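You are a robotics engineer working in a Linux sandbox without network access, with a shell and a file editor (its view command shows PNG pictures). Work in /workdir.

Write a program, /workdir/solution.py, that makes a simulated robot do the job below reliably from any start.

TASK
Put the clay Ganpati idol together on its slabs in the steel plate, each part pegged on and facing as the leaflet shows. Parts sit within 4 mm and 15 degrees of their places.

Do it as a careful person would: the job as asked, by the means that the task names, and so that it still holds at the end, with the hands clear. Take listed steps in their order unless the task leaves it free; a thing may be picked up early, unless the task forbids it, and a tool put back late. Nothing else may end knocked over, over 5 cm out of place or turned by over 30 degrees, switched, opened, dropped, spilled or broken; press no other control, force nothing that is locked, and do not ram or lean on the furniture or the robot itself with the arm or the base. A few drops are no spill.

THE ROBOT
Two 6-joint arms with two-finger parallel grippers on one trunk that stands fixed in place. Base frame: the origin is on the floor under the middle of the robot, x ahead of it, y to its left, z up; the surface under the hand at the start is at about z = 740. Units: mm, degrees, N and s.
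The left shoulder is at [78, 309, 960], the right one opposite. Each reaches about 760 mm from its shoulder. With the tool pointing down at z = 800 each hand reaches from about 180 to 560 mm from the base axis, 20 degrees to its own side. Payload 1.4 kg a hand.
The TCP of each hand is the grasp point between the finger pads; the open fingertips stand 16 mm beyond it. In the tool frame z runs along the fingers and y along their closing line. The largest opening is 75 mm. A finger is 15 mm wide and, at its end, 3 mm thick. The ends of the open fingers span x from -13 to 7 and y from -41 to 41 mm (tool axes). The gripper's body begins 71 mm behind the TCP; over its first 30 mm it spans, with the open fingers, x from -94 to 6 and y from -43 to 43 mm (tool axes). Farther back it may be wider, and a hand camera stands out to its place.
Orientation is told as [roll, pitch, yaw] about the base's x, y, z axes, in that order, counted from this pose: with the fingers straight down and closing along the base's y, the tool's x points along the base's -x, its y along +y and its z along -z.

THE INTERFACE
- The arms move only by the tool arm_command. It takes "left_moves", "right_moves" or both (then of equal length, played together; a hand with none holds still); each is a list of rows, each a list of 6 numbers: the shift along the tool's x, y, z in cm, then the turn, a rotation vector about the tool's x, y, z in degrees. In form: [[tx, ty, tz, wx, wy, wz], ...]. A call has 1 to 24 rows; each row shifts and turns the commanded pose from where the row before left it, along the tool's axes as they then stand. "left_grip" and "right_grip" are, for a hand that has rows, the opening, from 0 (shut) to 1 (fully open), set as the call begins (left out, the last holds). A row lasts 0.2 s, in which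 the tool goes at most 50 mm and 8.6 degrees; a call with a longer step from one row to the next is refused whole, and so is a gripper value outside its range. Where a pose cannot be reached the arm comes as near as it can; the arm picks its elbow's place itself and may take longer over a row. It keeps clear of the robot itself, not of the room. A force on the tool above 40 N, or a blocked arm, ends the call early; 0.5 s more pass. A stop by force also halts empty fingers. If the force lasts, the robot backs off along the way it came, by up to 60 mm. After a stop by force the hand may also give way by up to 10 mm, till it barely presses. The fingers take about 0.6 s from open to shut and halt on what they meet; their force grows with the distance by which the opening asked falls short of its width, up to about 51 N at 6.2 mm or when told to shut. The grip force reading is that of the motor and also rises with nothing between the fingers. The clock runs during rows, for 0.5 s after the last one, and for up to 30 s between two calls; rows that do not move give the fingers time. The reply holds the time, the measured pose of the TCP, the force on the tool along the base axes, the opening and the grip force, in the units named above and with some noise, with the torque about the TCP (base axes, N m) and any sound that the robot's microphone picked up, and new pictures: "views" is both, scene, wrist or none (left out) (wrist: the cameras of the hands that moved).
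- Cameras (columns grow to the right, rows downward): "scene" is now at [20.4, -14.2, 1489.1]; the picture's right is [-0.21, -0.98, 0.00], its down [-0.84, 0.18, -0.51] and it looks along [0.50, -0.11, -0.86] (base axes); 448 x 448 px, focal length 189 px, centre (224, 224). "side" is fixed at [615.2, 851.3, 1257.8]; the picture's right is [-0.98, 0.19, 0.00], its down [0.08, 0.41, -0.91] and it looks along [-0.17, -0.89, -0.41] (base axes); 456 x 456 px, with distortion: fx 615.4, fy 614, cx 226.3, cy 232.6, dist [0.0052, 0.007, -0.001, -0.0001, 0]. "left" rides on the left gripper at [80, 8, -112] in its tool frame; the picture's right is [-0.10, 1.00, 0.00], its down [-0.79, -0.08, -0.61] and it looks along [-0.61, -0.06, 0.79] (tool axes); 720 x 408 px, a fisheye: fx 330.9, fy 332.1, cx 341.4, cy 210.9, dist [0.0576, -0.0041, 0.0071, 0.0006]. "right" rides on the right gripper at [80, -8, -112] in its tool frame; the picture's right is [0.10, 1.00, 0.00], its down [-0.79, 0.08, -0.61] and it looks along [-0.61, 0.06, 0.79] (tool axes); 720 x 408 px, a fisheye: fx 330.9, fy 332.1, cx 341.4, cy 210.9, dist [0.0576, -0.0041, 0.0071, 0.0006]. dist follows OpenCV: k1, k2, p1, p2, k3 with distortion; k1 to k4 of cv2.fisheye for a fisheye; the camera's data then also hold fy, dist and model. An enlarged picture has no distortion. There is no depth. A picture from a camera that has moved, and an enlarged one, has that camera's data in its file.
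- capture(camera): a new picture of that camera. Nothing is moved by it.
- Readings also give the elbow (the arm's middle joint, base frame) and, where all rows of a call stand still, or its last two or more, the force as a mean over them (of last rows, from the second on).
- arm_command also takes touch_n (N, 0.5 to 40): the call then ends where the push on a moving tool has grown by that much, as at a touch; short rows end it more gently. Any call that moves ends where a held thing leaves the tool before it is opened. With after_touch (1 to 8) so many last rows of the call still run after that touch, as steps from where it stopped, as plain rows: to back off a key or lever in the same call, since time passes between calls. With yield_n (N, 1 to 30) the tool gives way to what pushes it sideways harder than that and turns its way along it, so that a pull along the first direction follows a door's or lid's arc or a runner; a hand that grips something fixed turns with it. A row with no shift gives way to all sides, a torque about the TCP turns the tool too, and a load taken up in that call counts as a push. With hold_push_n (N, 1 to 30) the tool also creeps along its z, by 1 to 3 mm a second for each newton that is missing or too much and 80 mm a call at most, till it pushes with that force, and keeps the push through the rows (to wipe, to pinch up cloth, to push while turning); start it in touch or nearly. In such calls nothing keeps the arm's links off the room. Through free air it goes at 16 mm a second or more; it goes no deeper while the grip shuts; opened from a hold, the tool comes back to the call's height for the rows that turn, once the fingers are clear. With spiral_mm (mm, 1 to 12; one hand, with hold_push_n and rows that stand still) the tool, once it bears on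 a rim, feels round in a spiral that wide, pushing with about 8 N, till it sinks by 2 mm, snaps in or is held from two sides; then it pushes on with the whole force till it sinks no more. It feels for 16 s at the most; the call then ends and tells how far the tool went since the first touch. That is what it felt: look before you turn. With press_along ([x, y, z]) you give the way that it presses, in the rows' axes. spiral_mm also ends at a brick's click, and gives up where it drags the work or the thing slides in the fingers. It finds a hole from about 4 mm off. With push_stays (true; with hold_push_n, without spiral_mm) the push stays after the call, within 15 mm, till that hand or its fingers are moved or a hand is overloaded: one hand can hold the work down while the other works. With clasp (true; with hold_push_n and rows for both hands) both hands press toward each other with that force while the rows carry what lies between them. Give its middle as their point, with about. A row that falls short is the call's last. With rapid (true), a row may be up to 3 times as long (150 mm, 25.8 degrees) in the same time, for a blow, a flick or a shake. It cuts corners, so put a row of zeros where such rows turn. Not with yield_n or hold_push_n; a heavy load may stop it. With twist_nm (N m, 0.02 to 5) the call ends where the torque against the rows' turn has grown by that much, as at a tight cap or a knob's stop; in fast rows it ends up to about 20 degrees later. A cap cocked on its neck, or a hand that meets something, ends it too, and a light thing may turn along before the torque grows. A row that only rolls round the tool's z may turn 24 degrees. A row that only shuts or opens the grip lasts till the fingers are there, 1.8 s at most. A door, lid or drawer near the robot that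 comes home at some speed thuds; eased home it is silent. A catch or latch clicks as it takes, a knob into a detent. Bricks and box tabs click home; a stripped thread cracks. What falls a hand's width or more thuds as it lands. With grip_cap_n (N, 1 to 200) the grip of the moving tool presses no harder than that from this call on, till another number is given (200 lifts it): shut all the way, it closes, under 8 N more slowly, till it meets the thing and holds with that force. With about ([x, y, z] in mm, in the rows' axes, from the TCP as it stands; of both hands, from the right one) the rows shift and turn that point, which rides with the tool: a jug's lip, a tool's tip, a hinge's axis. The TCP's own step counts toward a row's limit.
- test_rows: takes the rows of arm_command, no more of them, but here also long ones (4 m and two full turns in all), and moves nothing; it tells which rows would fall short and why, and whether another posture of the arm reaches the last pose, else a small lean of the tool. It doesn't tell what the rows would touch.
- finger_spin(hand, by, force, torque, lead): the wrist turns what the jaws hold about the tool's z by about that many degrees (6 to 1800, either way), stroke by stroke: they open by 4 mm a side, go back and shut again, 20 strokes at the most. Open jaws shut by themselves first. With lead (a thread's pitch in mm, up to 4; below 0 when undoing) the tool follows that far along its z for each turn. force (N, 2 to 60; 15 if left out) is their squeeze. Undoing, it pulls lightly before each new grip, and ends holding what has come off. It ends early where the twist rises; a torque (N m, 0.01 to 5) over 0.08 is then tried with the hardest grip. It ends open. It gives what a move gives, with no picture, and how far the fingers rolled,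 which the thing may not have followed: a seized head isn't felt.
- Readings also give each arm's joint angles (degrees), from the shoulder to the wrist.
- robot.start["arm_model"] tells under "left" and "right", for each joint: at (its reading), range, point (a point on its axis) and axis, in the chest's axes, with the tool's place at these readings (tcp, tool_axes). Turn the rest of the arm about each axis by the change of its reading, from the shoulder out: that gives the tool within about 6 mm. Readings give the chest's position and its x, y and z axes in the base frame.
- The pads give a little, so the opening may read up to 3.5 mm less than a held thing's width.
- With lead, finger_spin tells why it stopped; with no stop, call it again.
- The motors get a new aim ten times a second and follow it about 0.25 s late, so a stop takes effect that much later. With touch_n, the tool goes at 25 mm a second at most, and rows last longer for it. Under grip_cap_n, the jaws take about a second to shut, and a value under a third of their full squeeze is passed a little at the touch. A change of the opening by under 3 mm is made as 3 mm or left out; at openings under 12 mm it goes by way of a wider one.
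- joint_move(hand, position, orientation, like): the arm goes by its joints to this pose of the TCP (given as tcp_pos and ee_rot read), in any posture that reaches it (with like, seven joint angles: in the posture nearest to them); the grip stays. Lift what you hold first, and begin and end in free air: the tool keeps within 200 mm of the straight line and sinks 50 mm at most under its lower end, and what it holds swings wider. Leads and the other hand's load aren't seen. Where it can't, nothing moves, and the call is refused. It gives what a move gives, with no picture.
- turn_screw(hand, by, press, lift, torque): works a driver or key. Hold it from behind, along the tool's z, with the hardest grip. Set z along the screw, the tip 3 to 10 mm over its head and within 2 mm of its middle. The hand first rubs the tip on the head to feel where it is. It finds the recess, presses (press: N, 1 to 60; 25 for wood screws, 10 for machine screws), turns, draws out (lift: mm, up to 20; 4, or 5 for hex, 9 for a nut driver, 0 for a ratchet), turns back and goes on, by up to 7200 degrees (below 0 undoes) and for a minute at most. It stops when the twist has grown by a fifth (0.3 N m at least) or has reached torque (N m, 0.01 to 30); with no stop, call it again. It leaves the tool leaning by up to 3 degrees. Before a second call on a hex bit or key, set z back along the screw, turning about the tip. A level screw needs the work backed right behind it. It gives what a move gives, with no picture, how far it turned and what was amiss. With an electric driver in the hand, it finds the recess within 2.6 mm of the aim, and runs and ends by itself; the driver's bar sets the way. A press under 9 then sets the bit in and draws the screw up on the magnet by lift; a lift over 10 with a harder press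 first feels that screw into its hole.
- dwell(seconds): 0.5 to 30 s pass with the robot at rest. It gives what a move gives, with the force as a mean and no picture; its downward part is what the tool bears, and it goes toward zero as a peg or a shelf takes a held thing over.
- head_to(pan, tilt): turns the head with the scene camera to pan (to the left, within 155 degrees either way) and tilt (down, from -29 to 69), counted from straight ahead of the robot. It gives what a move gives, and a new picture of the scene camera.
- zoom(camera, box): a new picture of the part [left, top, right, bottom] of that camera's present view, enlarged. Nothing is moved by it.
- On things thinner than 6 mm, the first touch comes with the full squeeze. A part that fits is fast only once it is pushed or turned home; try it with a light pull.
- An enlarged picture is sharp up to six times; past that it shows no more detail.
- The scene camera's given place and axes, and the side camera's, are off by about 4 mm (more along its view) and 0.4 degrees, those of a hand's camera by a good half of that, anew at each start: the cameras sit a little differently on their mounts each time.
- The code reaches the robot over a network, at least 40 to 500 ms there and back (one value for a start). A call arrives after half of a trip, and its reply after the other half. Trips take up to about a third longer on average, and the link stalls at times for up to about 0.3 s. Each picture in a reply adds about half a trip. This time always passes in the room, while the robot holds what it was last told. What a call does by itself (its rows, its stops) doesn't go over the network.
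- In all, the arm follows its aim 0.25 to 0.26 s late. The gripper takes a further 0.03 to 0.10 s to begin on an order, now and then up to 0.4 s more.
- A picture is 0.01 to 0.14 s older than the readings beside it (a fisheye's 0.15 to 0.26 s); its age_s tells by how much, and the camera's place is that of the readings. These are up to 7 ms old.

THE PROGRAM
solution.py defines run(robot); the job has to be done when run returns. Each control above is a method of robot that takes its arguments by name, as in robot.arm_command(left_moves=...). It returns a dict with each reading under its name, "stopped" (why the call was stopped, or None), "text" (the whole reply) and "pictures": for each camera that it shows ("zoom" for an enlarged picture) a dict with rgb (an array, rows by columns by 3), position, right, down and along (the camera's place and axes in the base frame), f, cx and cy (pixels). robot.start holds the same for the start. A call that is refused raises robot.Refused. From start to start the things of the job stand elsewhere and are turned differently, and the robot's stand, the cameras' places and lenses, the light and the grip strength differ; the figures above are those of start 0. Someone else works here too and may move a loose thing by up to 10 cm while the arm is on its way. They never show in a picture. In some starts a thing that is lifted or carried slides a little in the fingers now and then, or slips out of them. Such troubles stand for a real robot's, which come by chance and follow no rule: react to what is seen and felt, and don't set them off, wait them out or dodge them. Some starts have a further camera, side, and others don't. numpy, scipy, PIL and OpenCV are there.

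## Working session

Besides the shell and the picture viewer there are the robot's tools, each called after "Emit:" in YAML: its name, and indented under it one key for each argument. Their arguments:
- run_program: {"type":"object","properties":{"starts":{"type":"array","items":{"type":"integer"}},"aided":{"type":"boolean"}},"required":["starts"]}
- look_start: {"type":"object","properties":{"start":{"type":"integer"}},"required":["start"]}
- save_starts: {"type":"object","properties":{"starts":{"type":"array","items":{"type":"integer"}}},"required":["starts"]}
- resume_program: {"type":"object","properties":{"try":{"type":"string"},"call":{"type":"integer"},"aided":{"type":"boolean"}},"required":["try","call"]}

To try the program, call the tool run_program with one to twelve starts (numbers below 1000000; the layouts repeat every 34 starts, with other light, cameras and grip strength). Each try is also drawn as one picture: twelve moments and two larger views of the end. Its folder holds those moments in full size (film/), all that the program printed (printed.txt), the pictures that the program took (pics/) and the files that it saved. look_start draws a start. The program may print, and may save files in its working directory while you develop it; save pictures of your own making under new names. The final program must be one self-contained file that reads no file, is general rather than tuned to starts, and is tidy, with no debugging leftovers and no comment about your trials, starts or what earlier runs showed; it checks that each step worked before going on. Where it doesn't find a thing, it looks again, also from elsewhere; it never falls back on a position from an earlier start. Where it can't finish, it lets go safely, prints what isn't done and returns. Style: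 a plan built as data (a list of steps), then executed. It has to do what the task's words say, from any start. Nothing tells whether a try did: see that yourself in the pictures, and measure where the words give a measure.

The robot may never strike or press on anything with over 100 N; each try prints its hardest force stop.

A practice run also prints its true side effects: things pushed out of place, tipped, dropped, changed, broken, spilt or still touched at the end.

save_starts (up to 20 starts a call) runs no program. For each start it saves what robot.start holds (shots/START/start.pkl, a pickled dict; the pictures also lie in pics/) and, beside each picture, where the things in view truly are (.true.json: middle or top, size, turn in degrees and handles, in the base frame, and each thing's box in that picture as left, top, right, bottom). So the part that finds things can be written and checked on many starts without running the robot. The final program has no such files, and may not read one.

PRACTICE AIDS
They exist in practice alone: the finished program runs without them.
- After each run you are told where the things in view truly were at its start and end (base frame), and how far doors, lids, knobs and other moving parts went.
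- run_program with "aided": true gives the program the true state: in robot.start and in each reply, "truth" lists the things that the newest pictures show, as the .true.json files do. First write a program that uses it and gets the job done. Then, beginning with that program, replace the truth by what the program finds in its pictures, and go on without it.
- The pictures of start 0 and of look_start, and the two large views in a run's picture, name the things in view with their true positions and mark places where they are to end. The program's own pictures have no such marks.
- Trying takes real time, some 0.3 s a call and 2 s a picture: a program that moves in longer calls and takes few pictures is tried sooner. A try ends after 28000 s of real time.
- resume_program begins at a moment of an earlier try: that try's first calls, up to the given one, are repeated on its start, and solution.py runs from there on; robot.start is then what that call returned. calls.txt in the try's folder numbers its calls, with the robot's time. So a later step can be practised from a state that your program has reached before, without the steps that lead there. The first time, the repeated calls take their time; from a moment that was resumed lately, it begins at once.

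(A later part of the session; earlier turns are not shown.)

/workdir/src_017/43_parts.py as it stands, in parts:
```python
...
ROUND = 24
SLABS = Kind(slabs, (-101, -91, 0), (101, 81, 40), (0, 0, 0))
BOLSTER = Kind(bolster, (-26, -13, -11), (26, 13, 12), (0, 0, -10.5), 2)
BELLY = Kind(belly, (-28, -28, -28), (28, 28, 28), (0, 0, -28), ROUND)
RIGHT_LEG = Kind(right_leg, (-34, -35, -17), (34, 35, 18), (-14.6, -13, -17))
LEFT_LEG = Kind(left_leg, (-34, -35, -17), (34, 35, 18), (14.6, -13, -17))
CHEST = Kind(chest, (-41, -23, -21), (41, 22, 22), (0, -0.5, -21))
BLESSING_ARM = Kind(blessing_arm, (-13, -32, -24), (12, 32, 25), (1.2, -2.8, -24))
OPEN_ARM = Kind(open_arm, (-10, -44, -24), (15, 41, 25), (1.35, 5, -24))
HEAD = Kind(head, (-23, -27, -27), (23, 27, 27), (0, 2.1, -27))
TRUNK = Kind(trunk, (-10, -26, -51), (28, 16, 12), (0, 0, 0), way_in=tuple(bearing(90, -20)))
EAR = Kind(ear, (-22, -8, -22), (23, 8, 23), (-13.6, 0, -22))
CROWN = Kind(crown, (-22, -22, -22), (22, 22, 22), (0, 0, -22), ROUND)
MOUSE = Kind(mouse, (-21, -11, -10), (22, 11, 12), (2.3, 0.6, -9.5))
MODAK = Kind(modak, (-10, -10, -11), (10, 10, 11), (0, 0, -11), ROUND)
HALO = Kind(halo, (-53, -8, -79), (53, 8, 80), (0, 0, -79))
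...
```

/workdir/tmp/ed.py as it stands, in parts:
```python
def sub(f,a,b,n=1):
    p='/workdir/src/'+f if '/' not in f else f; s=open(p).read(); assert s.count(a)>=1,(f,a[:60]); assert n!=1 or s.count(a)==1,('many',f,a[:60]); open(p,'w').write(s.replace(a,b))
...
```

```bash
cd /workdir; cat src/60_arm.py src/62_routes.py
```

```text
# ======================================================================== driving one arm

STILL = [0.0] * 6
FRICTION = np.array([0.19, 0.4, 0.26, 0.22, 0.25, 0.25])
PARKED = np.array([100, -10, 105, 75, 0, 0.0])


def stations_along(poses, mm):
    """Poses, a row apart, that lead through the given ones at so many mm a row, easing in and out."""
    poses = np.array(poses)
    steps = inv(poses[:-1]) @ poses[1:]
    way = np.cumsum(np.r_[0, np.maximum(norm(steps[:, :3, 3]) / mm, norm(rotvec(steps[:, :3, :3])) / min(7.8, mm / 4))])
    for count in itertools.count(1):
        speeds = np.minimum(0.4 * np.minimum(np.arange(count) + 1, count - np.arange(count)), 1)
        if speeds.sum() >= way[-1]:
            places = np.interp(np.cumsum(speeds[:-1]) / speeds.sum() * way[-1], way, np.arange(len(poses)))
            return [*(between(poses[int(at)], poses[int(at) + 1], at % 1) for at in places), poses[-1]]


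def rows_to(aim, stations):
    """The rows that lead from an aim through stations, rounded as the robot takes them, and the aim they end at."""
    rows = []
    for station in stations:
        step = inv(aim) @ station
        rows.append(np.round(np.r_[step[:3, 3] / 10, rotvec(step[:3, :3])], 2))
        aim = aim @ pose(turn(rows[-1][3:]), 10 * rows[-1][:3])
    return [row.tolist() for row in rows], aim


class Arm:
    """One arm, moved in true joint angles and true poses.

    aim is the pose that its motors were last told, load the piece that it holds, told in the tool's axes."""

    def __init__(self, robot, hand):
        self.robot, self.hand = robot, hand
        self.lens = View.of(robot.start['pictures'][hand])
        self.aim, self.aim_known = read_pose(robot.start, hand), False
        self.model = ArmModel(hand, inv(self.aim) @ self.lens.T)
        self.other, self.load, self.barred = None, None, np.zeros((0, 6))
        self.note(robot.start)

    def note(self, reply):
        self.reply, self.motors = reply, ik(self.hand, read_pose(reply, self.hand))[0]
        self.gap = reply[self.hand + '_finger_gap']
        self.force = np.array(reply.get(self.hand + '_mean force', reply[self.hand + '_ft_force']))
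        return reply

    @property
    def lag(self):
        return ik(self.hand, self.aim)[0] - self.motors

    @property
    def posture(self):
        return self.motors + sag(self.hand, self.motors) + backlash(self.lag)

    @property
    def q(self):
        return self.posture + self.model.zeros

    @property
    def tool(self):
        return self.model.tool(self.q)

    @property
    def held(self):
        return Piece(self.load.kind, self.tool @ self.load.T)

    def solve(self, T):
        """True joint angles for tool poses, and their margin from the limits and from postures that were refused."""
        q, margin = self.model.solve(T)
        return q, np.minimum(margin, norm(q[..., None, :] - self.barred).min(-1, initial=100) - 8)

    def leeway(self, q, gap, obstacles, fine=True, load=None):
        """How far the fingers and a load keep from obstacles; gaps count the less the farther up the arm they lie."""
        links, fingers = self.model.links(q), finger_balls(gap, fine)
        if load:
            fingers = np.r_[fingers, carried(load.T, balls_round(load.solid, load.radius / 40 if fine else 6))]
        return np.min([clearance(obstacles, carried(links[6], fingers), ROOMY),
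                       clearance(obstacles, carried(links[6], wrist_balls(fine)), 2 * ROOMY + 5) / 2 - 2.2,
                       clearance(obstacles, link_balls(links), 3 * ROOMY + 6) / 3 - 2], 0)

    def allowed(self, q):
        """Whether the hand keeps off the robot's body and its own upper arm."""
        links = self.model.links(q)
        hand = carried(links[6], np.r_[finger_balls(60, False), wrist_balls(False)])
        upper_arm = limb(apply(inv(links[1]), hand[..., :3]), (0, 0, 0, 38), (0, 0, 264, 38))
        return (np.minimum(robot_body(hand[..., :3]), upper_arm) > hand[..., 3]).all(-1)

    def obstacles(self, T=None):
        """What the other arm has to keep clear of, as this one stands or with its tool at T; the load comes last."""
        links = self.model.links(self.q if T is None else self.model.solve(T)[0])
        return [Balls(np.r_[link_balls(links), carried(links[6], WRIST_MOTORS)] + [0, 0, 0, 20]),
                *hand_bodies(links[6], self.gap),
                *([Piece(self.load.kind, links[6] @ self.load.T)] if self.load else [])]

    def call(self, rows, grip=None, **options):
        if grip is not None:
            options[self.hand + '_grip'] = float(np.clip(grip / 75, 0, 1))
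        return self.note(self.robot.arm_command(**{self.hand + '_moves': rows}, **options))

    def wait(self, rows=3, **options):
        return self.call([STILL] * rows, **options)

    def recover_aim(self):
        """After a stop the robot keeps an aim of its own; telling it the pose that it has makes the aim known."""
        if not self.aim_known:
            reply = self.wait(1)
            try:
                self.note(self.robot.joint_move(hand=self.hand, position=reply[self.hand + '_tcp_pos'],
                                                orientation=reply[self.hand + '_ee_rot']))
            except self.robot.Refused:
                return
            self.aim, self.aim_known = read_pose(reply, self.hand), True

    def send(self, aims, mm=40, test=False):
        """Leads the motors' aim through the poses; a stop on the way is a trouble."""
        stations = stations_along([self.aim, *aims], mm)
        for first in range(0, len(stations), 24):
            rows, aim = rows_to(self.aim, stations[first:first + 24])
            if test:
                self.test(rows, stations[first:first + 24])
            reply = self.call(rows)
            if reply['stopped'] or 'out of reach' in reply['text']:
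                self.aim, self.aim_known = fk(self.hand, self.motors), False
                if reply['stopped']:
                    self.wait(6, grip=0 if self.load else None)
                    raise Upset(f'the {self.hand} arm {reply["stopped"]}')
                raise OutOfReach(f'the {self.hand} arm fell short')
            self.aim = aim

    def test(self, rows, stations):
        """Raises OutOfReach, and bars that posture from now on, if one of the rows would fall short."""
        text = self.robot.test_rows(**{self.hand + '_moves': rows})['text']
        if 'every row is in reach' not in text:
            number = re.search(r'row (\d+)', text)
            motors = ik(self.hand, stations[min(int(number[1]), len(rows)) - 1 if number else -1])[0]
            self.barred = np.r_[self.barred, [motors + sag(self.hand, motors) + self.model.zeros]]
            raise OutOfReach(f'the {self.hand} arm cannot go that way')

    def follow(self, path, mm):
        """Goes through true joint angles (n, 6)."""
        self.send(fk(self.hand, self.model.motors(np.asarray(path))), mm, test=True)

    def steer(self, T, mm=14, since=None, bias=0.0):
        """A straight step to a true pose. The aim leads each joint that is to move by what its friction takes."""
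        q = self.model.solve(T)[0]
        lead = FRICTION * np.tanh(3 * (q - (self.q if since is None else since)) / FRICTION)
        self.send([fk(self.hand, self.model.motors(q) + lead + bias)], mm)

    def creep(self, goal, way, step, within=np.inf, guided=0.0, give=3.5):
        """Goes along a line to a goal in short steps, till it trails by give; tells how far short of it the tool is.

        It gets within so many mm of the line before the goal, or before a last stretch on which something guides it."""
        def on_line(short):
            return shifted(goal, -short * way)

        told, bias, waits = (goal - self.tool)[:3, 3] @ way, np.zeros(6), 0
        for count in range(60):
            off = (goal - self.tool)[:3, 3]
            left, aside = off @ way, norm(np.cross(off, way))
            keep('creep', left, aside, left - told, self.force)  # dev
            free = left > guided - 1 or not guided
            linger = free and left < guided + 1 and aside > within and waits < 5
            if left - told > give:
                self.steer(shifted(self.tool, 0.5 * way), 2, self.model.solve(shifted(self.tool, 0.5 * way))[0])
                break
            if left < 0.7 and not linger:
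                break
            if count and free:
                bias += 0.2 * (self.model.solve(on_line(left))[0] - self.q)
            since = None if free else self.model.solve(on_line(told))[0]
            waits += linger
            told -= 0 if linger else min(step, left - guided if left > guided + 1 else left)
            self.steer(on_line(told), max(step / 2, 1), since, bias)
        return left

    def settle(self):
        """Waits till the arm is at rest."""
        for _ in range(4):
            before = self.tool
            self.wait(2)
            if norm((self.tool - before)[:3, 3]) < 0.6:
                break

    def look(self, centre, radius, scale=None):
        """An enlarged picture of a ball round a point, at so many pixels a mm if that is given."""
        view = enlarge(self.robot, self.hand, self.lens.at(self.tool @ self.model.mount), centre, radius)
        self.motors = ik(self.hand, view.T @ inv(self.model.nominal_mount))[0]
        view = view.at(self.tool @ self.model.mount)
        view.hand = self.hand
        view.hidden_by = hand_bodies(self.tool, self.gap)[1:] + hand_bodies(self.other.tool, self.other.gap)
        return view.facing(centre, radius, scale) if scale else view


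def enlarge(robot, camera, lens, centre, radius):
    height, width = lens.rgb.shape[:2]
    uv = lens.project(centre)
    half = int(np.clip(radius * lens.scale(centre), width / 12, height / 2))
    left, top = (int(np.clip(middle - half, 0, size - 2 * half)) for middle, size in zip(uv, (width, height)))
    return View.of(robot.zoom(camera=camera, box=[left, top, left + 2 * half, top + 2 * half])['pictures']['zoom'])

# ======================================================================== how a part gets to its place

LIFT = 45 * Z
EASY = 7.0


@dataclass
class Route:
    """What to do with a part held in one of some grasps: 'seat' it, 'rest' it or 'pass' it on, with the tool at a pose.

    To pass it, the other hand takes it in the grasp given by onward, at a width."""
    cost: float
    grasp: int
    action: str
    tool: np.ndarray
    onward: np.ndarray = None
    width: float = 0.0


class Planner:
    """Weighs the ways to bring a piece to the seat of a step: at once, by way of the table, or from hand to hand.

    detour is what a change of grasp costs. With keep_off, the piece is only to be put aside, clear of those bodies."""

    def __init__(self, arms, room, step, piece, detour, keep_off=None):
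        self.arms, self.room, self.piece, self.kind, self.keep_off = arms, room, piece, step.kind, keep_off
        self.step, self.lift = step, LIFT[2] * room.way_out(piece)
        self.lying, self.obstacles, self.detour, self.finals = piece.T, room.obstacles(piece), detour, {}
        grasps = grasps_of(step.kind, piece.T[2, :3], False)
        if min(norm((piece.centre - shoulder)[:2]) for shoulder in SHOULDER.values()) > 570:
            grasps += grasps_of(step.kind, piece.T[2, :3], True)
        self.grasps, self.widths, self.costs = map(np.array, zip(*grasps))
        self.seats = alike_poses(step.kind, room.seat(step))[:, None]
        self.way_out = -(step.length + 25) * room.seat(step)[:3, :3] @ step.kind.way_in
        self.placings = {arm: self.visits(arm, self.seats, TO_LEAVE, self.way_out, self.obstacles) for arm in arms}

    def visits(self, arm, poses, spare, lift, obstacles):
        return Visits(arm, poses @ inv(self.grasps), self.widths, 0, spare, lift, obstacles)

    def picks(self, arm, obstacles):
        return self.visits(arm, alike_poses(self.kind, self.piece.T)[:, None], TO_TAKE, self.lift, obstacles)

    def final_grasps(self, arm):
        if arm not in self.finals:
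            self.finals[arm] = varied(self.placings[arm], self.grasps, self.costs, 70)
        return self.finals[arm]

    def first_grasp(self):
        """The arm that is to take the piece where it lies, the piece's pose in its tool and the width there, or None."""
        picks = {arm: self.picks(arm, self.obstacles) for arm in self.arms}
        options = [(cost, arm, grasp) for arm in self.arms if self.keep_off is None
                   for grasp, cost in zip(*cheapest([picks[arm], self.placings[arm]], 1, self.costs))]
        log('direct', [(round(cost, 1), arm.hand) for cost, arm, _ in options])  # dev
        if min((cost for cost, _, _ in options), default=np.inf) > EASY + self.detour:
            for arm in self.arms:
                chosen, costs = varied(picks[arm], self.grasps, self.costs, 70)
                routes = self.detours(arm, self.grasps[chosen], self.widths[chosen], costs) if len(chosen) else []
                options += [(route.cost, arm, chosen[route.grasp]) for route in routes]
                log('detours', arm.hand, len(chosen), [(round(route.cost, 1), route.action) for route in routes])  # dev
        if options:
            _, arm, grasp = min(options, key=lambda option: option[0])
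            return arm, inv(picks[arm].best(grasp)) @ self.piece.T, self.widths[grasp]
        return None

    def hindrance(self):
        """The loose part that keeps the hands from this piece, and the bodies of the arm that would take it; or None."""
        near = [other for other in self.room.loose if 0 < norm(other.centre - self.piece.centre) < 280]
        for arm in self.arms:
            picks = self.picks(arm, self.room.obstacles(self.piece, *near))
            options = []
            for grasp, cost in zip(*cheapest([picks], 20, self.costs)):
                q = arm.solve(backed(picks.best(grasp), np.array([0, 18, STAND_OFF])))[0]
                blocking = [other for other in near if arm.leeway(q, self.widths[grasp] + TO_TAKE, [other]).min() < 1]
                if blocking:
                    options.append((cost + 10 * len(blocking), blocking[0], arm.obstacles(picks.best(grasp))))
            if options:
                return min(options, key=lambda option: option[0])[1:]
        return None

    def onward(self, arm):
        """The best route for the piece as the arm holds it."""
        G, width = arm.load.T[None], np.array([arm.gap + 1.5])
        turning = np.minimum(angle(self.seats[..., :3, 1], self.seats[0, 0, :3, 1]) / 4, 5) * (self.kind is BELLY)
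        placing = Visits(arm, self.seats @ inv(G), width, turning, TO_LEAVE, self.way_out, self.obstacles, 1.5)
        routes = [Route(cost, 0, 'seat', placing.best(0)) for cost in cheapest([placing])[1] if self.keep_off is None]
        if not routes or routes[0].cost > EASY + self.detour:
            routes += self.detours(arm, G, width, np.zeros(1), 1.5)
        log('onward', [(round(route.cost, 1), route.action) for route in routes])  # dev
        return min(routes, key=lambda route: route.cost, default=None)

    def detours(self, arm, grasps, widths, costs, grace=0.0):
        routes = list(self.by_table(arm, grasps, widths, costs, grace))
        return routes + list(self.by_hand(arm, grasps, widths, costs, grace) if self.keep_off is None else [])

    def rests(self):
        """Poses in which the piece can be left at the free spots: upright, or as it lay."""
        solid, boards, yaws = self.kind.solid, self.room.boards, rot(Z, np.arange(0, 360, 30))
        axes = [] if self.kind is TRUNK else list(yaws[:max(12 // self.kind.alike, 1)])
        if self.lying[2, 2] < 0.75 or self.kind is TRUNK:
            axes += list(yaws @ self.lying[:3, :3])
        rests = np.reshape([set_down(self.kind, pose(R, spot - R @ solid.centre), boards)
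                            for spot in self.room.free_spots(self.piece, self.keep_off or []) for R in axes], (-1, 4, 4))
        balls = carried(rests, balls_round(solid, 6))
        standing = [*self.room.furniture, self.room.rim, *self.room.pieces(self.piece), *(self.keep_off or [])]
        return rests[(clearance(standing, balls) > 8) & (np.ptp(level_at(boards, balls[..., :3]), axis=1) == 0)]

    def by_table(self, arm, grasps, widths, costs, grace):
        """Routes to a rest from which an arm can seat the piece, and at a high cost one to any rest."""
        def visits(arm, grasps, widths, costs, turns):
            tools = turns[:, None] @ inv(grasps)[:, None]
            return Visits(arm, tools.reshape(-1, len(rests), 4, 4), np.tile(widths, len(turns))[:, None],
                          np.tile(costs, len(turns))[:, None], TO_TAKE, LIFT, self.obstacles, grace)

        rests = self.rests()
        if len(rests):
            upright, turns = rests[:, 2, 2] > 0.99, alike_poses(self.kind, rests, 12)
            leave = visits(arm, grasps, widths, costs, np.where(upright[:, None, None], turns, rests))
            base = self.detour + 6.0 * (upright & (self.kind in (EAR, HALO)))
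            options = [cheapest([leave], 1, base + 30 + abs(rests[:, 1, 3]) / 50)]
            for taker in self.arms:
                chosen, onward = (a[:240 // (2 + len(turns))] for a in self.final_grasps(taker))
                if len(chosen):
                    options.append(cheapest([leave, visits(taker, self.grasps[chosen], self.widths[chosen], onward, turns)],
                                            1, base))
            for columns, totals in options:
                for k, cost in zip(columns, totals):
                    yield Route(cost, leave.cost[:, k].argmin() % len(grasps), 'rest', leave.best(k))

    def by_hand(self, giver, grasps, widths, costs, grace):
        chosen, onward = self.final_grasps(giver.other)
        others, other_widths = self.grasps[chosen], self.widths[chosen]
        total = self.detour + 2 + costs[:, None] + onward
        total[angle(grasps[:, None, 2, :3], others[:, 2, :3]) < 70] = np.inf
        taker = np.concatenate([carried(inv(others), balls) for balls in
                                (finger_balls(other_widths), finger_balls(other_widths + TO_TAKE), wrist_balls(False))], 1)
        for row, G, width in zip(total, grasps, widths):
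            apart = np.flatnonzero(np.isfinite(row))
            gaps = clearance(hand_bodies(inv(G), width) + hand_bodies(inv(G), width + TO_TAKE)[1:], taker[apart], 10)
            row[apart] += crowding(gaps - 2 + grace)
        for _ in range(12):
            if not np.isfinite(total).any():
                break
            i, j = np.unravel_index(total.argmin(), total.shape)
            for cost, tool in self.meetings(giver, grasps[i], others[j]):
                yield Route(total[i, j] + cost, i, 'pass', tool, others[j], other_widths[j])
                return
            total[np.outer(angle(grasps[:, 2, :3], grasps[i, 2, :3]) < 20, angle(others[:, 2, :3], others[j, 2, :3]) < 20)] = np.inf

    def meetings(self, giver, grasp, other):
        """Poses of the giver's tool at which the other hand can take the piece, with their costs; the best first."""
        places = RANDOM.uniform((self.room.base[0, 3] - 140, -200, 850), (520, 220, 960), (5000, 3))
        poses = pose(Rotation.random(len(places), RANDOM).as_matrix(), places)
        tools = {giver: poses @ inv(grasp), giver.other: poses @ inv(other)}
        margin = np.min([arm.solve(backed(T, back))[1] for arm, T in tools.items() for back in (0, STAND_OFF)], 0)
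        costs = 12 / np.maximum(margin, 1) + self.room.in_plate(places, 20) + (places[:, 2] - 850) / 200
        for k in np.argsort(costs + 100 * (margin < 6))[:min((margin >= 6).sum(), 25)]:
            postures = {arm: arm.solve(backed(T[k], np.array([0, STAND_OFF])))[0] for arm, T in tools.items()}
            if all(arm.allowed(q).all() and arm.leeway(q, 50, self.obstacles + arm.other.obstacles(tools[arm.other][k])[:1],
                                                       False).min() > 8 for arm, q in postures.items()):
                yield costs[k], tools[giver][k]
```

```bash
cd /workdir; cat tmp/ed.py; cat > tmp/e1.py <<'EOF'
from ed import *
f='43_parts.py'
sub(f,"(0, 0, -10.5), 2)","(0, 0, -9.7), 2)")
sub(f,"(28, 28, 28), (0, 0, -28), ROUND)","(28, 28, 28), (0, 0, -27.8), ROUND)")
sub(f,"(-14.6, -13, -17))","(-14.6, -13, -15.8))")
sub(f,"(14.6, -13, -17))","(14.6, -13, -15.8))")
sub(f,"(0, -0.5, -21))","(0, -0.5, -20.5))")
sub(f,"(1.2, -2.8, -24))","(1.2, -2.8, -23))")
sub(f,"(1.35, 5, -24))","(1.35, 5, -23))")
sub(f,"(0, 2.1, -27))","(0, 2.1, -26.5))")
sub(f,"(-13.6, 0, -22))","(-13.6, 0, -22.7))")
sub(f,"(22, 22, 22), (0, 0, -22), ROUND)","(22, 22, 22), (0, 0, -21.5), ROUND)")
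sub(f,"(2.3, 0.6, -9.5))","(2.3, 0.6, -9.2))")
sub(f,"(0, 0, -11), ROUND)","(0, 0, -11.8), ROUND)")
EOF
cd tmp && python e1.py; cd ..; python build.py; cat tmp/rt2.py; cat tmp/d4.py; cat dev/devrun.py; cat mk.py
```

```text
def sub(f,a,b,n=1):
    p='/workdir/src/'+f if '/' not in f else f; s=open(p).read(); assert s.count(a)>=1,(f,a[:60]); assert n!=1 or s.count(a)==1,('many',f,a[:60]); open(p,'w').write(s.replace(a,b))
def cut(f,a,b,new):
    """replaces from a up to (not including) b; b None = end"""
    p='/workdir/src/'+f; s=open(p).read(); i=s.index(a); j=len(s) if b is None else s.index(b,i+1); open(p,'w').write(s[:i]+new+s[j:])
from rt import *
import resource
def do(A,room,st,p,keep=None,depth=0):
    L=[]; DEV.say=lambda *a:L.append(a); P=Planner(A,room,st,p,2.,keep); f=P.first_grasp(); o=''
    if f is None:
        h=P.hindrance()
        if h is None or depth>1: return 'FAIL'
        o='[%s:%s]'%(h[0].kind.shape.__name__[:5],do(A,room,[s for s in PLAN if s.kind is h[0].kind][0],h[0],h[1],depth+1))
        return o if 'FAIL' in o else o+do(A,room,st,p,keep,depth+1)
    arm,G,w=f; b=min([(c,'' if a[0]=='direct' else x[0]) for a in L for c,x in a[-1]]); o='%s%.0f%s'%(arm.hand[0].upper(),*b)
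    if b[0]>30 or keep is not None:
        arm.load=Piece(p.kind,G); arm.gap=w-1.5; r=P.onward(arm); arm.load=None; arm.gap=75
        if r.action=='rest':
            p.T=r.tool@G
            if keep is None: o+='>'+(do(A,room,st,p,None,depth+1) if depth<2 else 'FAIL')
    return o
for s in map(int,sys.argv[1:]):
    room,A=world(s); out=[]; t=time.process_time()
    for st in PLAN:
        c=[p for p in room.loose if p.kind is st.kind]; p=min(c,key=lambda p:norm(p.centre-room.seat(st)[:3,3]))
        out.append(st.kind.shape.__name__[:4]+':'+do(A,room,st,p))
        room.loose.remove(p); p.T=room.seat(st); room.seated[st.name]=p
    print(s,'%.0fs %dMB'%(time.process_time()-t,resource.getrusage(0).ru_maxrss/1024),*out,flush=True)
from rt import *
import collections
np.set_printoptions(precision=1,suppress=True,linewidth=200)
def name(o,room):
    if isinstance(o,Piece): return o.kind.shape.__name__+('*' if o in room.seated.values() else '')
    if o is TABLE_TOP: return 'table'
    if o in room.boards: return 'board'
    if o in room.furniture: return 'furn%d'%room.furniture.index(o)
    return type(o).__name__
def diag(V,P,room,label):
    r,c=np.nonzero(np.isfinite(V.cost)); c0=V.cost.copy(); k=np.argsort(c0[r,c]+P.costs[c])[:400]; r,c=r[k],c[k]
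    for i in range(0,len(r),50): V.check(r[i:i+50],c[i:i+50])
    ok=np.isfinite(V.cost[r,c]); why=collections.Counter()
    for i,j in list(zip(r[~ok],c[~ok]))[:60]:
        T=V.tools[i,j]; f=carried(T,finger_balls(V.widths[i,j]+V.spare)); w=carried(T,wrist_balls())
        g=[(clearance([o],f),'f:'+name(o,room)) for o in V.obstacles]+[(clearance([o],w)/2-1.7,'w:'+name(o,room)) for o in V.obstacles]
        m=min(g,key=lambda a:a[0]); why[m[1] if m[0]<.3 else 'other']+=1
    print('  ',label,'ik',np.isfinite(c0).sum(),'ok',ok.sum(),dict(why))
    for i,j in sorted(zip(r[ok],c[ok]),key=lambda a:V.cost[a]+P.costs[a[1]])[:2]:
        G=inv(P.grasps[j]); print('      g%.1f p%.1f c%.1f'%(P.costs[j],c0[i,j],V.cost[i,j]-c0[i,j]),'tcp',G[:3,3],'y',G[:3,1],'z',G[:3,2],'w%.0f'%P.widths[j])
s=int(sys.argv[1]); room,A=world(s)
for n,st in enumerate(PLAN):
    c=[p for p in room.loose if p.kind is st.kind]; p=min(c,key=lambda p:norm(p.centre-room.seat(st)[:3,3]))
    if str(n) in sys.argv[2:]:
        P=Planner(A,room,st,p,2.); print(st.name,p.T[:3,3],'tilt %.0f yaw %.0f'%(angle(p.T[:3,2],Z),np.degrees(np.arctan2(p.T[1,0],p.T[0,0]))),len(P.grasps))
        for a in A:
            diag(P.picks(a,P.obstacles),P,room,'pick '+a.hand); diag(P.placings[a],P,room,'place '+a.hand)
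    room.loose.remove(p); p.T=room.seat(st); room.seated[st.name]=p
"""Development wrapper: logs calls, keeps pictures of the fits, saves and restores the job's state."""
import sys,os,pickle,time,traceback; sys.path.insert(0,'/workdir/dev')
import numpy as np, cv2
np.set_printoptions(precision=1,suppress=True,linewidth=220)
def kname(L,solid):
    for n in 'SLABS BOLSTER BELLY RIGHT_LEG LEFT_LEG CHEST BLESSING_ARM OPEN_ARM HEAD TRUNK EAR CROWN MOUSE MODAK HALO FINGER WRIST'.split():
        if getattr(L,n).__dict__.get('solid') is solid: return n
def pv(L,v): return dict(jpg=cv2.imencode('.jpg',v.rgb,[cv2.IMWRITE_JPEG_QUALITY,96,cv2.IMWRITE_JPEG_SAMPLING_FACTOR,cv2.IMWRITE_JPEG_SAMPLING_FACTOR_444])[1],T=v.T,f=v.f,c=v.c,hand=v.hand,hidden=[(kname(L,b.solid),b.T) for b in v.hidden_by])
def pp(L,p): return p and (kname(L,p.solid),p.T,p.share,p.sure)
def up(L,t):
    if t is None: return None
    p=L.Piece(getattr(L,t[0]),t[1],t[2]); p.sure=t[3]; return p
def dump(L,job):
    r=job.room
    return dict(boards=[(b.T,b.half) for b in r.boards],furniture=[(b.T,b.half) for b in r.furniture],loose=[pp(L,p) for p in r.loose],seated={n:pp(L,p) for n,p in r.seated.items()},
        planner=job.planner and (job.planner.step.name,job.planner.lying,job.planner.detour),arms=[dict(errors=a.model.errors,mount=a.model.nominal_mount,lens=(a.lens.f,a.lens.c,a.lens.fisheye),aim=a.aim,known=a.aim_known,load=pp(L,a.load),barred=a.barred,motors=a.motors,gap=a.gap) for a in job.rig.arms],
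        scene_error=job.scout.scene_error,inspected=list(job.scout.inspected))
def restore(L,job,d):
    r=L.Room(np.eye(4),[L.Box(*b) for b in d['boards']],[L.Box(*b) for b in d['furniture']]); r.loose=[up(L,t) for t in d['loose']]; r.seated={n:up(L,t) for n,t in d['seated'].items()}; job.rig.room=r
    for a,s in zip(job.rig.arms,d['arms']):
        a.model.nominal_mount=s['mount']; a.model.set(s['errors']); a.lens=L.View(np.zeros((408,720,3),np.uint8),np.eye(4),*s['lens']); a.aim,a.aim_known,a.load,a.barred,a.motors,a.gap=s['aim'],s['known'],up(L,s['load']),s['barred'],s['motors'],s['gap']
    if job.holder and d.get('planner'): n,T,c=d['planner']; job.planner=L.Planner(job.rig.arms,r,L.STEPS[n],L.Piece(job.holder.load.kind,T),c)
    job.scout.scene_error,job.scout.inspected=d['scene_error'],d['inspected']
class Rec:
    def __init__(s,robot,L):
        s.r=robot; s.L=L; s.start=robot.start; s.Refused=robot.Refused; s.n=0; s.troubles=0; s.cap=1e9; s.last=robot.start; s.f=open('log.pkl','ab'); s.rec('start',{},robot.start); L.DEV.say=s.say; L.DEV.keep=s.keep
    def put(s,e): pickle.dump(e,s.f); s.f.flush()
    def rec(s,name,args,r):
        e={k:v for k,v in r.items() if k!='pictures' and (k!='text' or r.get('stopped') or name=='test_rows' or 'sound' in v or 'reach' in v)}; e.update(_name=name,_args=args,_n=s.n,pictures={k:{**p,'rgb':None} for k,p in r.get('pictures',{}).items()}); s.put(e)
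    def say(s,*a):
        s.troubles+=a[0]=='TROUBLE'
        with open('say.txt','a') as f: print(s.n,'t%.0f'%s.last.get('t',0),*(round(float(x),2) if isinstance(x,float) else x for x in a),file=f)
    def keep(s,what,*a):
        L=s.L; e=dict(_name=what,_n=s.n,t=s.last.get('t'))
        if what=='creep': e.update(v=a)
        elif what=='state': e.update(state=dump(L,a[0]),step=a[1].name); s.say('STATE',a[1].name,'cpu %.0f'%time.process_time())
        elif what=='plan': e.update(view=pv(L,a[0]),loose=[pp(L,p) for p in a[1].loose])
        elif what=='confirm': e.update(shots=[dict(view=pv(L,v),things={'p':pp(L,a[0])[:2]},blockers=[(kname(L,b.solid),b.T) for b in a[2]],matches={}) for v in L.close_ups(a[0],a[1])],share=a[0].share)
        else: e.update(shots=[dict(view=pv(L,sh.view),T0=sh.picture.T,things={(n if isinstance(n,str) else 'p'):(kname(L,so),L.end_of(ch)) for n,(so,ch) in sh.things.items()},
             blockers=[(kname(L,b.solid),b.T) for b in sh.blockers if b not in sh.picture.hidden_by],matches={(n if isinstance(n,str) else 'p'):m for n,m in sh.matches.items()}) for sh in a[0]])
        s.put(e)
    def __getattr__(s,name):
        def f(**a):
            if s.last.get('t',0)>s.cap or os.path.exists('/workdir/KILL'): s.say('CAP'); raise SystemExit
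            try: r=getattr(s.r,name)(**a)
            except s.Refused as e: s.say('REFUSED',name,str(e)[:200]); raise
            s.n+=1
            if 't' in r and 'left_tcp_pos' in r: s.last=r
            if r.get('stopped'): s.say('STOPPED',r['stopped'][:160])
            s.rec(name,a,r); return r
        return f
def main(robot,L,steps=99,state=None,cap=3500,troubles=9):
    r=Rec(robot,L)
    try:
        if state:
            folder,n=state; E=[]
            with open(folder+'/log.pkl','rb') as f:
                while not (E and E[-1]['_name']=='state' and E[-1]['_n']>=n): E.append(pickle.load(f))
            r.start={**robot.start,'pictures':pickle.load(open('/workdir/shots/0/start.pkl','rb'))['pictures']}
            L.Job.prepare=lambda job:restore(L,job,E[-1]['state']) or True
        go=L.Job.advance
        def limited(job,step):
            if len(job.room.seated)>steps or os.path.exists('/workdir/STOP') or r.troubles>=troubles: raise SystemExit
            go(job,step)
        L.Job.advance=limited; r.cap=r.start.get('t',0)+cap
        L.run(r)
    except SystemExit: pass
    except Exception: r.say(traceback.format_exc()); print(traceback.format_exc()[-600:])
    r.say('END cpu %.0f'%time.process_time())
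"""python mk.py [steps] [folder call]: builds a development solution.py with a frozen copy of the library."""
import sys,os,shutil,time
os.system('python /workdir/build.py'); name='lib_%d'%(time.time()%1e6); os.makedirs('/workdir/dev/frozen',exist_ok=True); shutil.copy('/workdir/dev/lib.py',f'/workdir/dev/frozen/{name}.py')
steps=int(sys.argv[1]) if len(sys.argv)>1 else 99; state=('/workdir/'+sys.argv[2],int(sys.argv[3])) if len(sys.argv)>3 else None
open('/workdir/solution.py','w').write(f"import sys; sys.path[:0]=['/workdir/dev','/workdir/dev/frozen']\nimport {name} as L, devrun\ndef run(robot): devrun.main(robot,L,{steps},{state})\n")
```

```bash
cd /workdir; cat src/46_fit.py src/49_recognise.py
```

```text
# ======================================================================== fitting solids to pictures

class Play:
    """An unknown small motion in a chain of poses: turns (degrees) and shifts (mm), each with its spread."""

    def __init__(self, turns, shifts):
        self.spread = np.r_[np.broadcast_to(turns, 3), np.broadcast_to(shifts, 3)] + 1e-3
        self.x = np.zeros(6)


def loosely(T, pivot, turns, shifts):
    """The chain of a pose that has play about a point."""
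    return pose(p=pivot), Play(turns, shifts), shifted(T, -np.asarray(pivot))


def resolve(chain):
    """The pose at a chain's end, and its plays with their frames."""
    T, plays = np.eye(4), []
    for link in chain:
        if isinstance(link, Play):
            plays.append((link, T @ pose(p=link.x[3:])))
            link = nudge(link.x)
        T = T @ link
    return T, plays


def end_of(chain):
    return resolve(chain)[0]


class Shot:
    """A picture, the chain that moves its camera, things to fit (name: solid, chain) and bodies that only hide them."""

    def __init__(self, view, camera, things, blockers=()):
        self.maps, self.picture = view.maps, view
        self.camera, self.things, self.blockers = camera or (view.T,), things, [*blockers, *view.hidden_by]
        self.rims, self.matches = {}, {}

    @property
    def view(self):
        return self.picture.at(end_of(self.camera))

    def trace(self, spacing):
        """Finds the things' outlines that should show, in their own axes."""
        view, self.rims = self.view, {}
        bodies = {name: Body(solid, end_of(chain)) for name, (solid, chain) in self.things.items()}
        for name, body in bodies.items():
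            if view.shows(view.project(body.centre), -1.3 * body.solid.radius * view.scale(body.centre)):
                points, normals = body.rim(view.eye, [*bodies.values(), *self.blockers], spacing, view)
                if len(points) > 3:
                    self.rims[name] = apply(inv(body.T), points), normals @ body.T[:3, :3]

    def traced(self, name):
        """A thing's outline as it stands now: points, normals, their pixels, and the normals in pixels."""
        view, T = self.view, end_of(self.things[name][1])
        points, normals = apply(T, self.rims[name][0]), self.rims[name][1] @ T[:3, :3].T
        uv = view.project(points)
        return points, normals, uv, view.project(points + normals) - uv


def fit(shots, reaches=(3, 2, 1.3, 0.9), spacing=1.2):
    """Moves all plays till the outlines lie on the pictures' edges, which are sought within each reach in turn.

    Each outline may also swell a little, so that the look of a thing's size says little about its distance."""
    chains = [chain for shot in shots for chain in (shot.camera, *(chain for _, chain in shot.things.values()))]
    plays = list(dict.fromkeys(link for chain in chains for link in chain if isinstance(link, Play)))
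    columns = {play: slice(6 * k, 6 * k + 6) for k, play in enumerate(plays)}
    outlines = [(shot, name) for shot in shots for name in shot.things]
    swelling = {outline: 6 * len(plays) + k for k, outline in enumerate(outlines)}
    stiffness = np.r_[np.concatenate([play.spread for play in plays]), np.full(len(outlines), 0.2)] ** -2
    for k, reach in enumerate(reaches):
        slopes, misses, weights = [np.zeros((0, len(stiffness)))], [[]], [[]]
        for shot in shots:
            if k % 2 == 0:
                shot.trace(spacing)
            shot.matches = {}
            for name in shot.rims:
                points, normals, uv, across = shot.traced(name)
                miss, strength = nearest_edges(shot.picture, uv, across, reach)
                slope = np.zeros((len(points), len(stiffness)))
                slope[:, swelling[shot, name]] = 1
                for sign, chain in ((1, shot.things[name][1]), (-1, shot.camera)):
                    for play, F in resolve(chain)[1]:
                        lever = np.radians(np.cross(points - F[:3, 3], normals))
                        slope[:, columns[play]] += sign * np.c_[lever @ F[:3, :3], normals @ F[:3, :3]]
                agrees = np.minimum(2 * strength, 1) * np.exp(-(miss / 0.9) ** 4)
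                shot.matches[name] = spacing * np.array([agrees.sum(), len(points)])
                slopes.append(slope)
                misses.append(miss)
                weights.append(strength * spacing / (1 + spacing * strength.sum() / 250))
        J, miss, weight = map(np.concatenate, (slopes, misses, weights))
        x, step = np.concatenate([*(play.x for play in plays), np.zeros(len(outlines))]), np.zeros(len(stiffness))
        for scale in np.array([0.8, 0.5, 0.35]) * reach:
            weighted = J.T * (weight / 4 / (scale ** 2 + (miss - J @ step) ** 2))
            step = np.linalg.solve(weighted @ J + np.diag(stiffness), weighted @ miss - stiffness * x)
        for play in plays:
            play.x = play.x + step[columns[play]]


def agreement(shots, name):
    """The share of a thing's outline that the pictures bear out, and the length of outline that they should show."""
    found, length = sum((shot.matches.get(name, 0) for shot in shots), np.zeros(2))
    return found / max(length, 1), length


def slide(shots, play, reach):
    """Tries shifts of a play up to reach (mm along each axis) and keeps the one that suits the pictures best."""
    fine = max(np.max(reach) / 6, 1.0)
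    shifts = np.stack(np.meshgrid(*(fine * np.arange(-n, n + 1) for n in np.rint(np.broadcast_to(reach, 3) / fine))), -1)
    shifts = shifts.reshape(-1, 3)
    worth = -3 * norm(shifts / np.maximum(reach, 1)) ** 2
    for shot in shots:
        shot.trace(3.0)
        blurred = None
        for name in shot.rims:
            moved = [F for link, F in resolve(shot.things[name][1])[1] if link is play]
            seen_from = [F for link, F in resolve(shot.camera)[1] if link is play]
            if len(moved) != len(seen_from):
                points, _, _, across = shot.traced(name)
                if blurred is None:
                    blur = 0.55 * fine * norm(across).mean()
                    blurred = np.sqrt(cv2.GaussianBlur(shot.picture.edges, (0, 0), blur) * np.hypot(1, blur / 1.5))
                by = shifts @ (moved[0] if moved else -seen_from[0])[:3, :3].T
                worth += 3 * np.einsum('ijk,jk->i', sample(blurred, shot.view.project(points + by[:, None])),
                                       facings(across))
    play.x[3:] += shifts[worth.argmax()]


# ======================================================================== searching a picture for a solid

CELLS = 13


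@functools.cache
def silhouettes(solid):
    """A solid seen from all sides: its axes in the camera's, and its outline's points, normals, length and area."""
    sides = np.arange(190) + 0.5
    axes, points, normals, lengths, areas = [], [], [], [], []
    spacing = solid.radius / 16
    for way in bearing(137.508 * sides, np.degrees(np.arcsin(2 * sides / len(sides) - 1))):
        R = frame(way, Z)
        rim, facing = solid.rim(solid.centre - 500 * way, spacing)
        rim = (rim - solid.centre) @ R
        rim = rim[:, :2] * 500 / (500 + rim[:, 2:])
        chosen = np.linspace(0, len(rim) - 1, 40).astype(int)
        axes.append(R.T)
        points.append(rim[chosen])
        normals.append((facing[chosen] @ R)[:, :2])
        lengths.append(len(rim) * spacing)
        areas.append(len(np.unique(np.rint(solid.points @ R[:, :2] / 1.2) @ [1, 1009])) * 1.44)
    rolls = rot(Z, np.arange(0, 360, 15))
    flat = np.swapaxes(rolls[:, None, :2, :2], -1, -2)
    return ((rolls[:, None] @ axes).reshape(-1, 3, 3), np.float32(points @ flat).reshape(-1, 40, 2),
            np.float32(normals @ flat).reshape(-1, 40, 2), np.tile(lengths, len(rolls)), np.tile(areas, len(rolls)))


def likenesses(solid, view, scale, region, areas):
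    """How well the solid's outlines of an area within two bounds suit a region: worth, axes and best pixel of each."""
    axes, points, normals, lengths, area = silhouettes(solid)
    wanted = (area > areas[0]) & (area < areas[1])
    if not wanted.any():
        return np.zeros(0), axes[:0], np.zeros((0, 2))
    cell, side = solid.radius / CELLS, 2 * CELLS + 3
    size = tuple(np.rint(np.array(region.shape[::-1]) / scale / cell).astype(int))
    near = cv2.dilate(np.uint8(region), None, iterations=int(2 * scale) + 1)
    edges = cv2.resize(view.edges * near[..., None], size, interpolation=cv2.INTER_AREA)
    edges = np.sqrt(np.minimum(cv2.GaussianBlur(edges, (0, 0), 0.7) * cell * scale * 0.8, 1))
    inside = cv2.resize(np.float32(region), size, interpolation=cv2.INTER_AREA)
    fill = cv2.GaussianBlur(inside, (0, 0), CELLS / 2, borderType=cv2.BORDER_CONSTANT)
    rows, columns = np.nonzero(fill > 0.72 * fill.max())
    windows = np.lib.stride_tricks.sliding_window_view(np.pad(edges, [(CELLS + 1,) * 2] * 2 + [(0, 0)]), (side,) * 2, (0, 1))
    u, v = np.moveaxis(np.rint(points[wanted] / cell).astype(int) + CELLS + 1, -1, 0)
    channel = np.where(normals[wanted] > 0, [0, 1], [2, 3])
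    probes = sparse.csr_matrix((abs(normals[wanted]).ravel(), (channel * side ** 2 + (v * side + u)[..., None]).ravel(),
                                80 * np.arange(len(u) + 1)), (len(u), 4 * side ** 2))
    answers = probes @ np.ascontiguousarray(windows[rows, columns].reshape(len(rows), -1).T) / 40
    best = answers.argmax(1)
    return ((answers.max(1) - 0.3) * lengths[wanted], view.T[:3, :3] @ axes[wanted],
            (np.c_[columns[best], rows[best]] + 0.5) * region.shape[::-1] / size)

# ======================================================================== telling the loose parts and how they lie

class Piece(Body):
    """A part at a pose. share is how much of its outline the pictures bore out; sure tells that close ones did."""

    def __init__(self, kind, T, share=0.0, worth=0.0):
        super().__init__(kind.solid, T)
        self.kind, self.share, self.worth, self.sure = kind, share, worth, False


def set_down(kind, T, boards, way=-Z):
    """The pose moved along a way until the part rests on the table or a board."""
    points, way = apply(T, kind.solid.points[::7]), way / -way[2]
    drop = points[:, 2].min() - TABLE - 6
    for _ in range(2):
        drop = (points[:, 2] - level_at(boards, points + drop * way)).min()
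    return shifted(T, drop * way)


def stood_up(R):
    return rot(np.cross(R[:, 2], Z), angle(R[:, 2], Z)) @ R


def unexplained(view, known):
    """The map of clay without what known bodies cover."""
    clay = view.clay.copy()
    for body in known:
        clay[silhouette(body, view, 1.5)] = 0
    return clay


def suggestions(view, region, kinds, boards, whole):
    """Pieces whose outline suits a region of a picture that faces it, or a part of it; the likeliest first."""
    pieces = []
    for kind in kinds:
        level = BOARD - 6 + (-kind.low[2] if kind is HALO else 0.5 * kind.solid.radius)
        scale = view.scale(view.on_level(view.c, level))
        areas = region.sum() / scale ** 2 * np.array((0.7, 1.45) if whole else (0.15, 3))
        worth, axes, uv = likenesses(kind.solid, view, scale, region, areas)
        tilts = angle(axes[:, :, 2], Z)
        for pool, count in ((tilts < 17, 2), (tilts >= 17, 4)):
            for _ in range(count if kind.alike < ROUND else count // 2):
                if pool.any():
                    k = np.flatnonzero(pool)[worth[pool].argmax()]
                    R, centre = stood_up(axes[k]) if tilts[k] < 17 else axes[k], view.on_level(uv[k], level)
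                    T = set_down(kind, pose(R, centre - R @ kind.solid.centre), boards, centre - view.eye)
                    pieces.append(Piece(kind, T, worth=worth[k] * (1.15 if tilts[k] < 17 else 1)))
                    like = angle(axes[:, :, 2], R[:, 2]) < 30
                    pool &= ~(like & ((angle(axes[:, :, 0], R[:, 0]) < 30) | (kind.alike == ROUND)))
    return sorted(pieces, key=lambda piece: -piece.worth)[:14 if whole else 24]


def tested(pieces, views, known):
    """The pieces fitted to pictures from one side or more, the one that explains them best first."""
    gains = [unexplained(view, known) - 2 * (1 - view.clay) * view.rgb.any(2) for view in views]
    results = []
    for piece in pieces:
        upright, alone = piece.T[2, 2] > 0.999, len(views) == 1
        chain = loosely(piece.T, piece.centre, (1.5, 1.5, 15) if upright else 15, (6, 6, 1.5 if alone else 3))
        shots = [Shot(view, () if alone else loosely(view.T, piece.centre, 0, 0.8), {piece: (piece.solid, chain)}, known)
                 for view in views]
        fit(shots, np.maximum(piece.radius / np.array([9, 13, 20, 40]), [2.5, 2, 1.3, 1]), max(1.2, piece.radius / 28))
        share, length = agreement(shots, piece)
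        result = Piece(piece.kind, end_of(chain), share, (share - 1) * length)
        for shot, gain in zip(shots, gains):
            scale = shot.picture.scale(pieces[0].centre)
            result.worth += gain[silhouette(result, shot.view)].sum() / scale ** 2 / 12
            if piece in shot.rims:
                outline = grown(marked(shot.view, shot.traced(piece)[2]), max(1.1, piece.radius / 28) * scale)
                result.worth += norm(shot.view.edges[outline]).sum() / scale / 2
        result.worth -= len(views) * (piece.kind is not TRUNK) * min(angle(result.T[:3, 2], Z) / 3, 14)
        results.append(result)
    return sorted(results, key=lambda piece: -piece.worth)


def recognise(view, wanted, known, boards, possible):
    """Finds loose parts of the wanted kinds in a picture, apart from known bodies, where possible(piece) holds."""
    wanted, known, found = list(wanted), list(known), []
    for whole, least in ((True, 0.72), (False, 0.6), (False, 0.45)):
        options = []
        for blob in blobs(grown(grown(unexplained(view, known) > 0.5, -2), 2), 60) if wanted else ():
            uv = pixels_of(blob)
            centre = view.on_level((uv.min(0) + uv.max(0)) / 2, BOARD + 10)
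            size = norm(uv.max(0) - uv.min(0)) / 2 / view.scale(centre)
            if 7 < size < 240 and possible(centre):
                close = view.facing(centre, size + 25, 1.6)
                region = close.repaint(view, np.uint8(blob)) > 0
                likely = tested(suggestions(close, region, dict.fromkeys(wanted), boards, whole), [close], known)
                options.append([piece for piece in likely if piece.worth > 0.75 * likely[0].worth or not whole])
        while options := [rest for option in options if (rest := [piece for piece in option if piece.kind in wanted])]:
            best = options.pop(int(np.argmax([option[0].share for option in options])))[0]
            if best.share > least and best.worth > 0:
                wanted.remove(best.kind)
                known.append(front_kept(best, X - Z / 4))
                found.append(best)
    return found


def close_ups(piece, views):
    return [view.facing(piece.centre, 1.15 * piece.radius + 22, np.clip(90 / piece.radius, 1.4, 2.6)) for view in views]


def identify(piece, views, known, boards):
    """The piece as close pictures from several sides show it, whichever way it was thought to lie."""
    centre, views, pieces = piece.centre, close_ups(piece, views), [piece]
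    for view in views:
        near = np.zeros(view.clay.shape, np.uint8)
        cv2.circle(near, np.int32(view.c), int((piece.radius + 10) * view.scale(centre)), 1, -1)
        region = (unexplained(view, known) > 0.5) & (near > 0)
        if region.sum() > 100:
            pieces += suggestions(view, region, [piece.kind], boards, False)
    best = tested(pieces, views, known)[0]
    count = 1 if piece.kind.alike > 1 else 2 if best.share > 0.87 else 10
    axes = [R @ rot(Z, 360 * k / count) for R in (best.T[:3, :3], frame(Z, best.T[:3, 0])) for k in range(count)]
    pieces = [Piece(best.kind, pose(R, best.centre - R @ best.solid.centre)) for R in axes]
    return front_kept(tested(pieces, views, known)[0], piece.T[:3, 1])


def front_kept(piece, back):
    """The outlines of the halo and the belly don't tell their fronts; this takes their backs to point a given way."""
    if piece.kind in (HALO, BELLY):
        turns = piece.T @ pose(rot(Z, np.arange(0, 360, 180 if piece.kind is HALO else 1)))
        piece.T = turns[(turns[:, :3, 1] @ back).argmax()]
    return piece
```

```bash
cd /workdir; cat tmp/rt.py; (cd tmp; OMP_NUM_THREADS=1 timeout 560 python rt2.py 1 3 8 12 15 17 2>&1 | tail -12); tail -2 tmp/tr2.txt
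```

```text
from sv2 import *
class Fake:
    def __init__(s): s.start=pickle.load(open('shots/0/start.pkl','rb'))
def world(s):
    B,boards,others=pickle.load(open(f'tmp/room_{s}.pkl','rb'))[:3]; P=pickle.load(open(f'tmp/poses_{s}.pkl','rb')); B=B.copy(); B[2,3]=TABLE
    room=Room(B,boards,others); r=Fake(); A=[Arm(r,h) for h in HANDS]; A[0].other,A[1].other=A[1],A[0]
    for i,k in KIND.items(): p=Piece(K[k],set_down(K[k],P[i],boards)); p.sure=True; room.loose.append(p)
    return room,A
if __name__=='__main__':
  for s in map(int,sys.argv[1:]):
    room,A=world(s); print('start',s,room.base[:2,3])
    for st in PLAN:
        L=[]; DEV.say=lambda *a:L.append(' '.join(map(str,a)).replace('np.float64','').replace("'",'').replace('(','').replace(')',''))
        c=[p for p in room.loose if p.kind is st.kind]; p=min(c,key=lambda p:norm(p.centre-room.seat(st)[:3,3])); t=time.process_time()
        try:
            arm,G,w=Planner(A,room,st,p).first_grasp(p.T); o='%s w%.0f tilt%.0f/%.0f'%(arm.hand,w,angle((p.T@inv(G))[:3,2],-Z),angle(G[2,:3],-Z))
        except Trouble as e: o='FAIL'
        print(' %-8s %.0fs'%(st.name[:8],time.process_time()-t),o,'; '.join(L),flush=True)
        room.loose.remove(p); p.T=room.seat(st); room.seated[st.name]=p
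Traceback (most recent call last):
  File "/workdir/tmp/rt2.py", line 18, in <module>
    room,A=world(s); out=[]; t=time.process_time()
           ~~~~~^^^
  File "/workdir/tmp/rt.py", line 5, in world
    B,boards,others=pickle.load(open(f'tmp/room_{s}.pkl','rb'))[:3]; P=pickle.load(open(f'tmp/poses_{s}.pkl','rb')); B=B.copy(); B[2,3]=TABLE
                                ~~~~^^^^^^^^^^^^^^^^^^^^^^^^^^
FileNotFoundError: [Errno 2] No such file or directory: 'tmp/room_1.pkl'
2600 565s [0.0752 0.4746]
3900 847s [0.0745 0.4559]
```

```bash
cd /workdir; ls tmp/room_* | tr '\n' ' '; OMP_NUM_THREADS=1 timeout 570 python tmp/rt2.py 1 3 8 12 15 17 2>&1 | tail -12; tail -2 tmp/tr2.txt
```

```text
tmp/room_0.pkl tmp/room_1.pkl tmp/room_10.pkl tmp/room_11.pkl tmp/room_12.pkl tmp/room_14.pkl tmp/room_15.pkl tmp/room_16.pkl tmp/room_17.pkl tmp/room_19.pkl tmp/room_2.pkl tmp/room_3.pkl tmp/room_4.pkl tmp/room_5.pkl tmp/room_6.pkl tmp/room_7.pkl tmp/room_8.pkl tmp/room_9.pkl 1 99s 258MB bols:L9 bols:R5 bell:R2 righ:R10 left:R4 mous:L8 ches:R2 bles:L6 open:R6 head:L4 trun:L34p ear:R13p ear:L14 crow:R22 moda:R4 halo:R32r>L7
3 105s 276MB bols:R6 bols:L13r bell:R1 righ:R8 left:R4 mous:R10 ches:R3 bles:R7 open:R7 head:L18r trun:L17p ear:R5 ear:R12 crow:[halo:R43r]R19 moda:R4 halo:L39r>L39r>L39r>FAIL
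Traceback (most recent call last):
  File "/workdir/tmp/rt2.py", line 18, in <module>
    room,A=world(s); out=[]; t=time.process_time()
           ~~~~~^^^
  File "/workdir/tmp/rt.py", line 5, in world
    B,boards,others=pickle.load(open(f'tmp/room_{s}.pkl','rb'))[:3]; P=pickle.load(open(f'tmp/poses_{s}.pkl','rb')); B=B.copy(); B[2,3]=TABLE
                                                                                   ~~~~^^^^^^^^^^^^^^^^^^^^^^^^^^^
FileNotFoundError: [Errno 2] No such file or directory: 'tmp/poses_8.pkl'
3900 847s [0.0745 0.4559]
5200 1115s [0.0689 0.4367]
```

```bash
cd /workdir; ls tmp/poses_* | tr '\n' ' '; OMP_NUM_THREADS=1 timeout 570 python tmp/rt2.py 15 17 7 10 14 19 2>&1 | tail -12; tail -2 tmp/tr2.txt
```

```text
tmp/poses_0.pkl tmp/poses_1.pkl tmp/poses_10.pkl tmp/poses_14.pkl tmp/poses_15.pkl tmp/poses_17.pkl tmp/poses_19.pkl tmp/poses_3.pkl tmp/poses_4.pkl tmp/poses_5.pkl tmp/poses_6.pkl tmp/poses_7.pkl 15 88s 263MB bols:L6 bols:R4 bell:L1 righ:L9 left:R4 mous:L7 ches:R2 bles:L9 open:R7 head:L22r trun:L16r ear:FAIL ear:R4 crow:R6 moda:R5 halo:R22r
17 85s 274MB bols:L8 bols:R4 bell:R2 righ:R5 left:R5 mous:L7 ches:R2 bles:L7 open:R7 head:L6r trun:L30p ear:L13r ear:R12r crow:R6 moda:R4 halo:R28r
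7 81s 274MB bols:R4 bols:R4 bell:R1 righ:R4 left:R4 mous:L13r ches:R2 bles:L7 open:R7 head:R3 trun:R12 ear:R3 ear:L14p crow:R6 moda:R4 halo:R16
10 78s 277MB bols:R8 bols:R4 bell:R1 righ:R4 left:R4 mous:L8 ches:R2 bles:R7 open:R7 head:R3 trun:L20p ear:R8 ear:L14p crow:R6 moda:R7 halo:R5
14 92s 280MB bols:R5 bols:R11 bell:R1 righ:R4 left:R6 mous:L11r ches:R2 bles:L8r open:R5 head:L6r trun:L13r ear:R2 ear:L16p crow:R7 moda:R4 halo:R7
6500 1415s [0.0672 0.4401]
7800 1813s [0.0629 0.4254]
```

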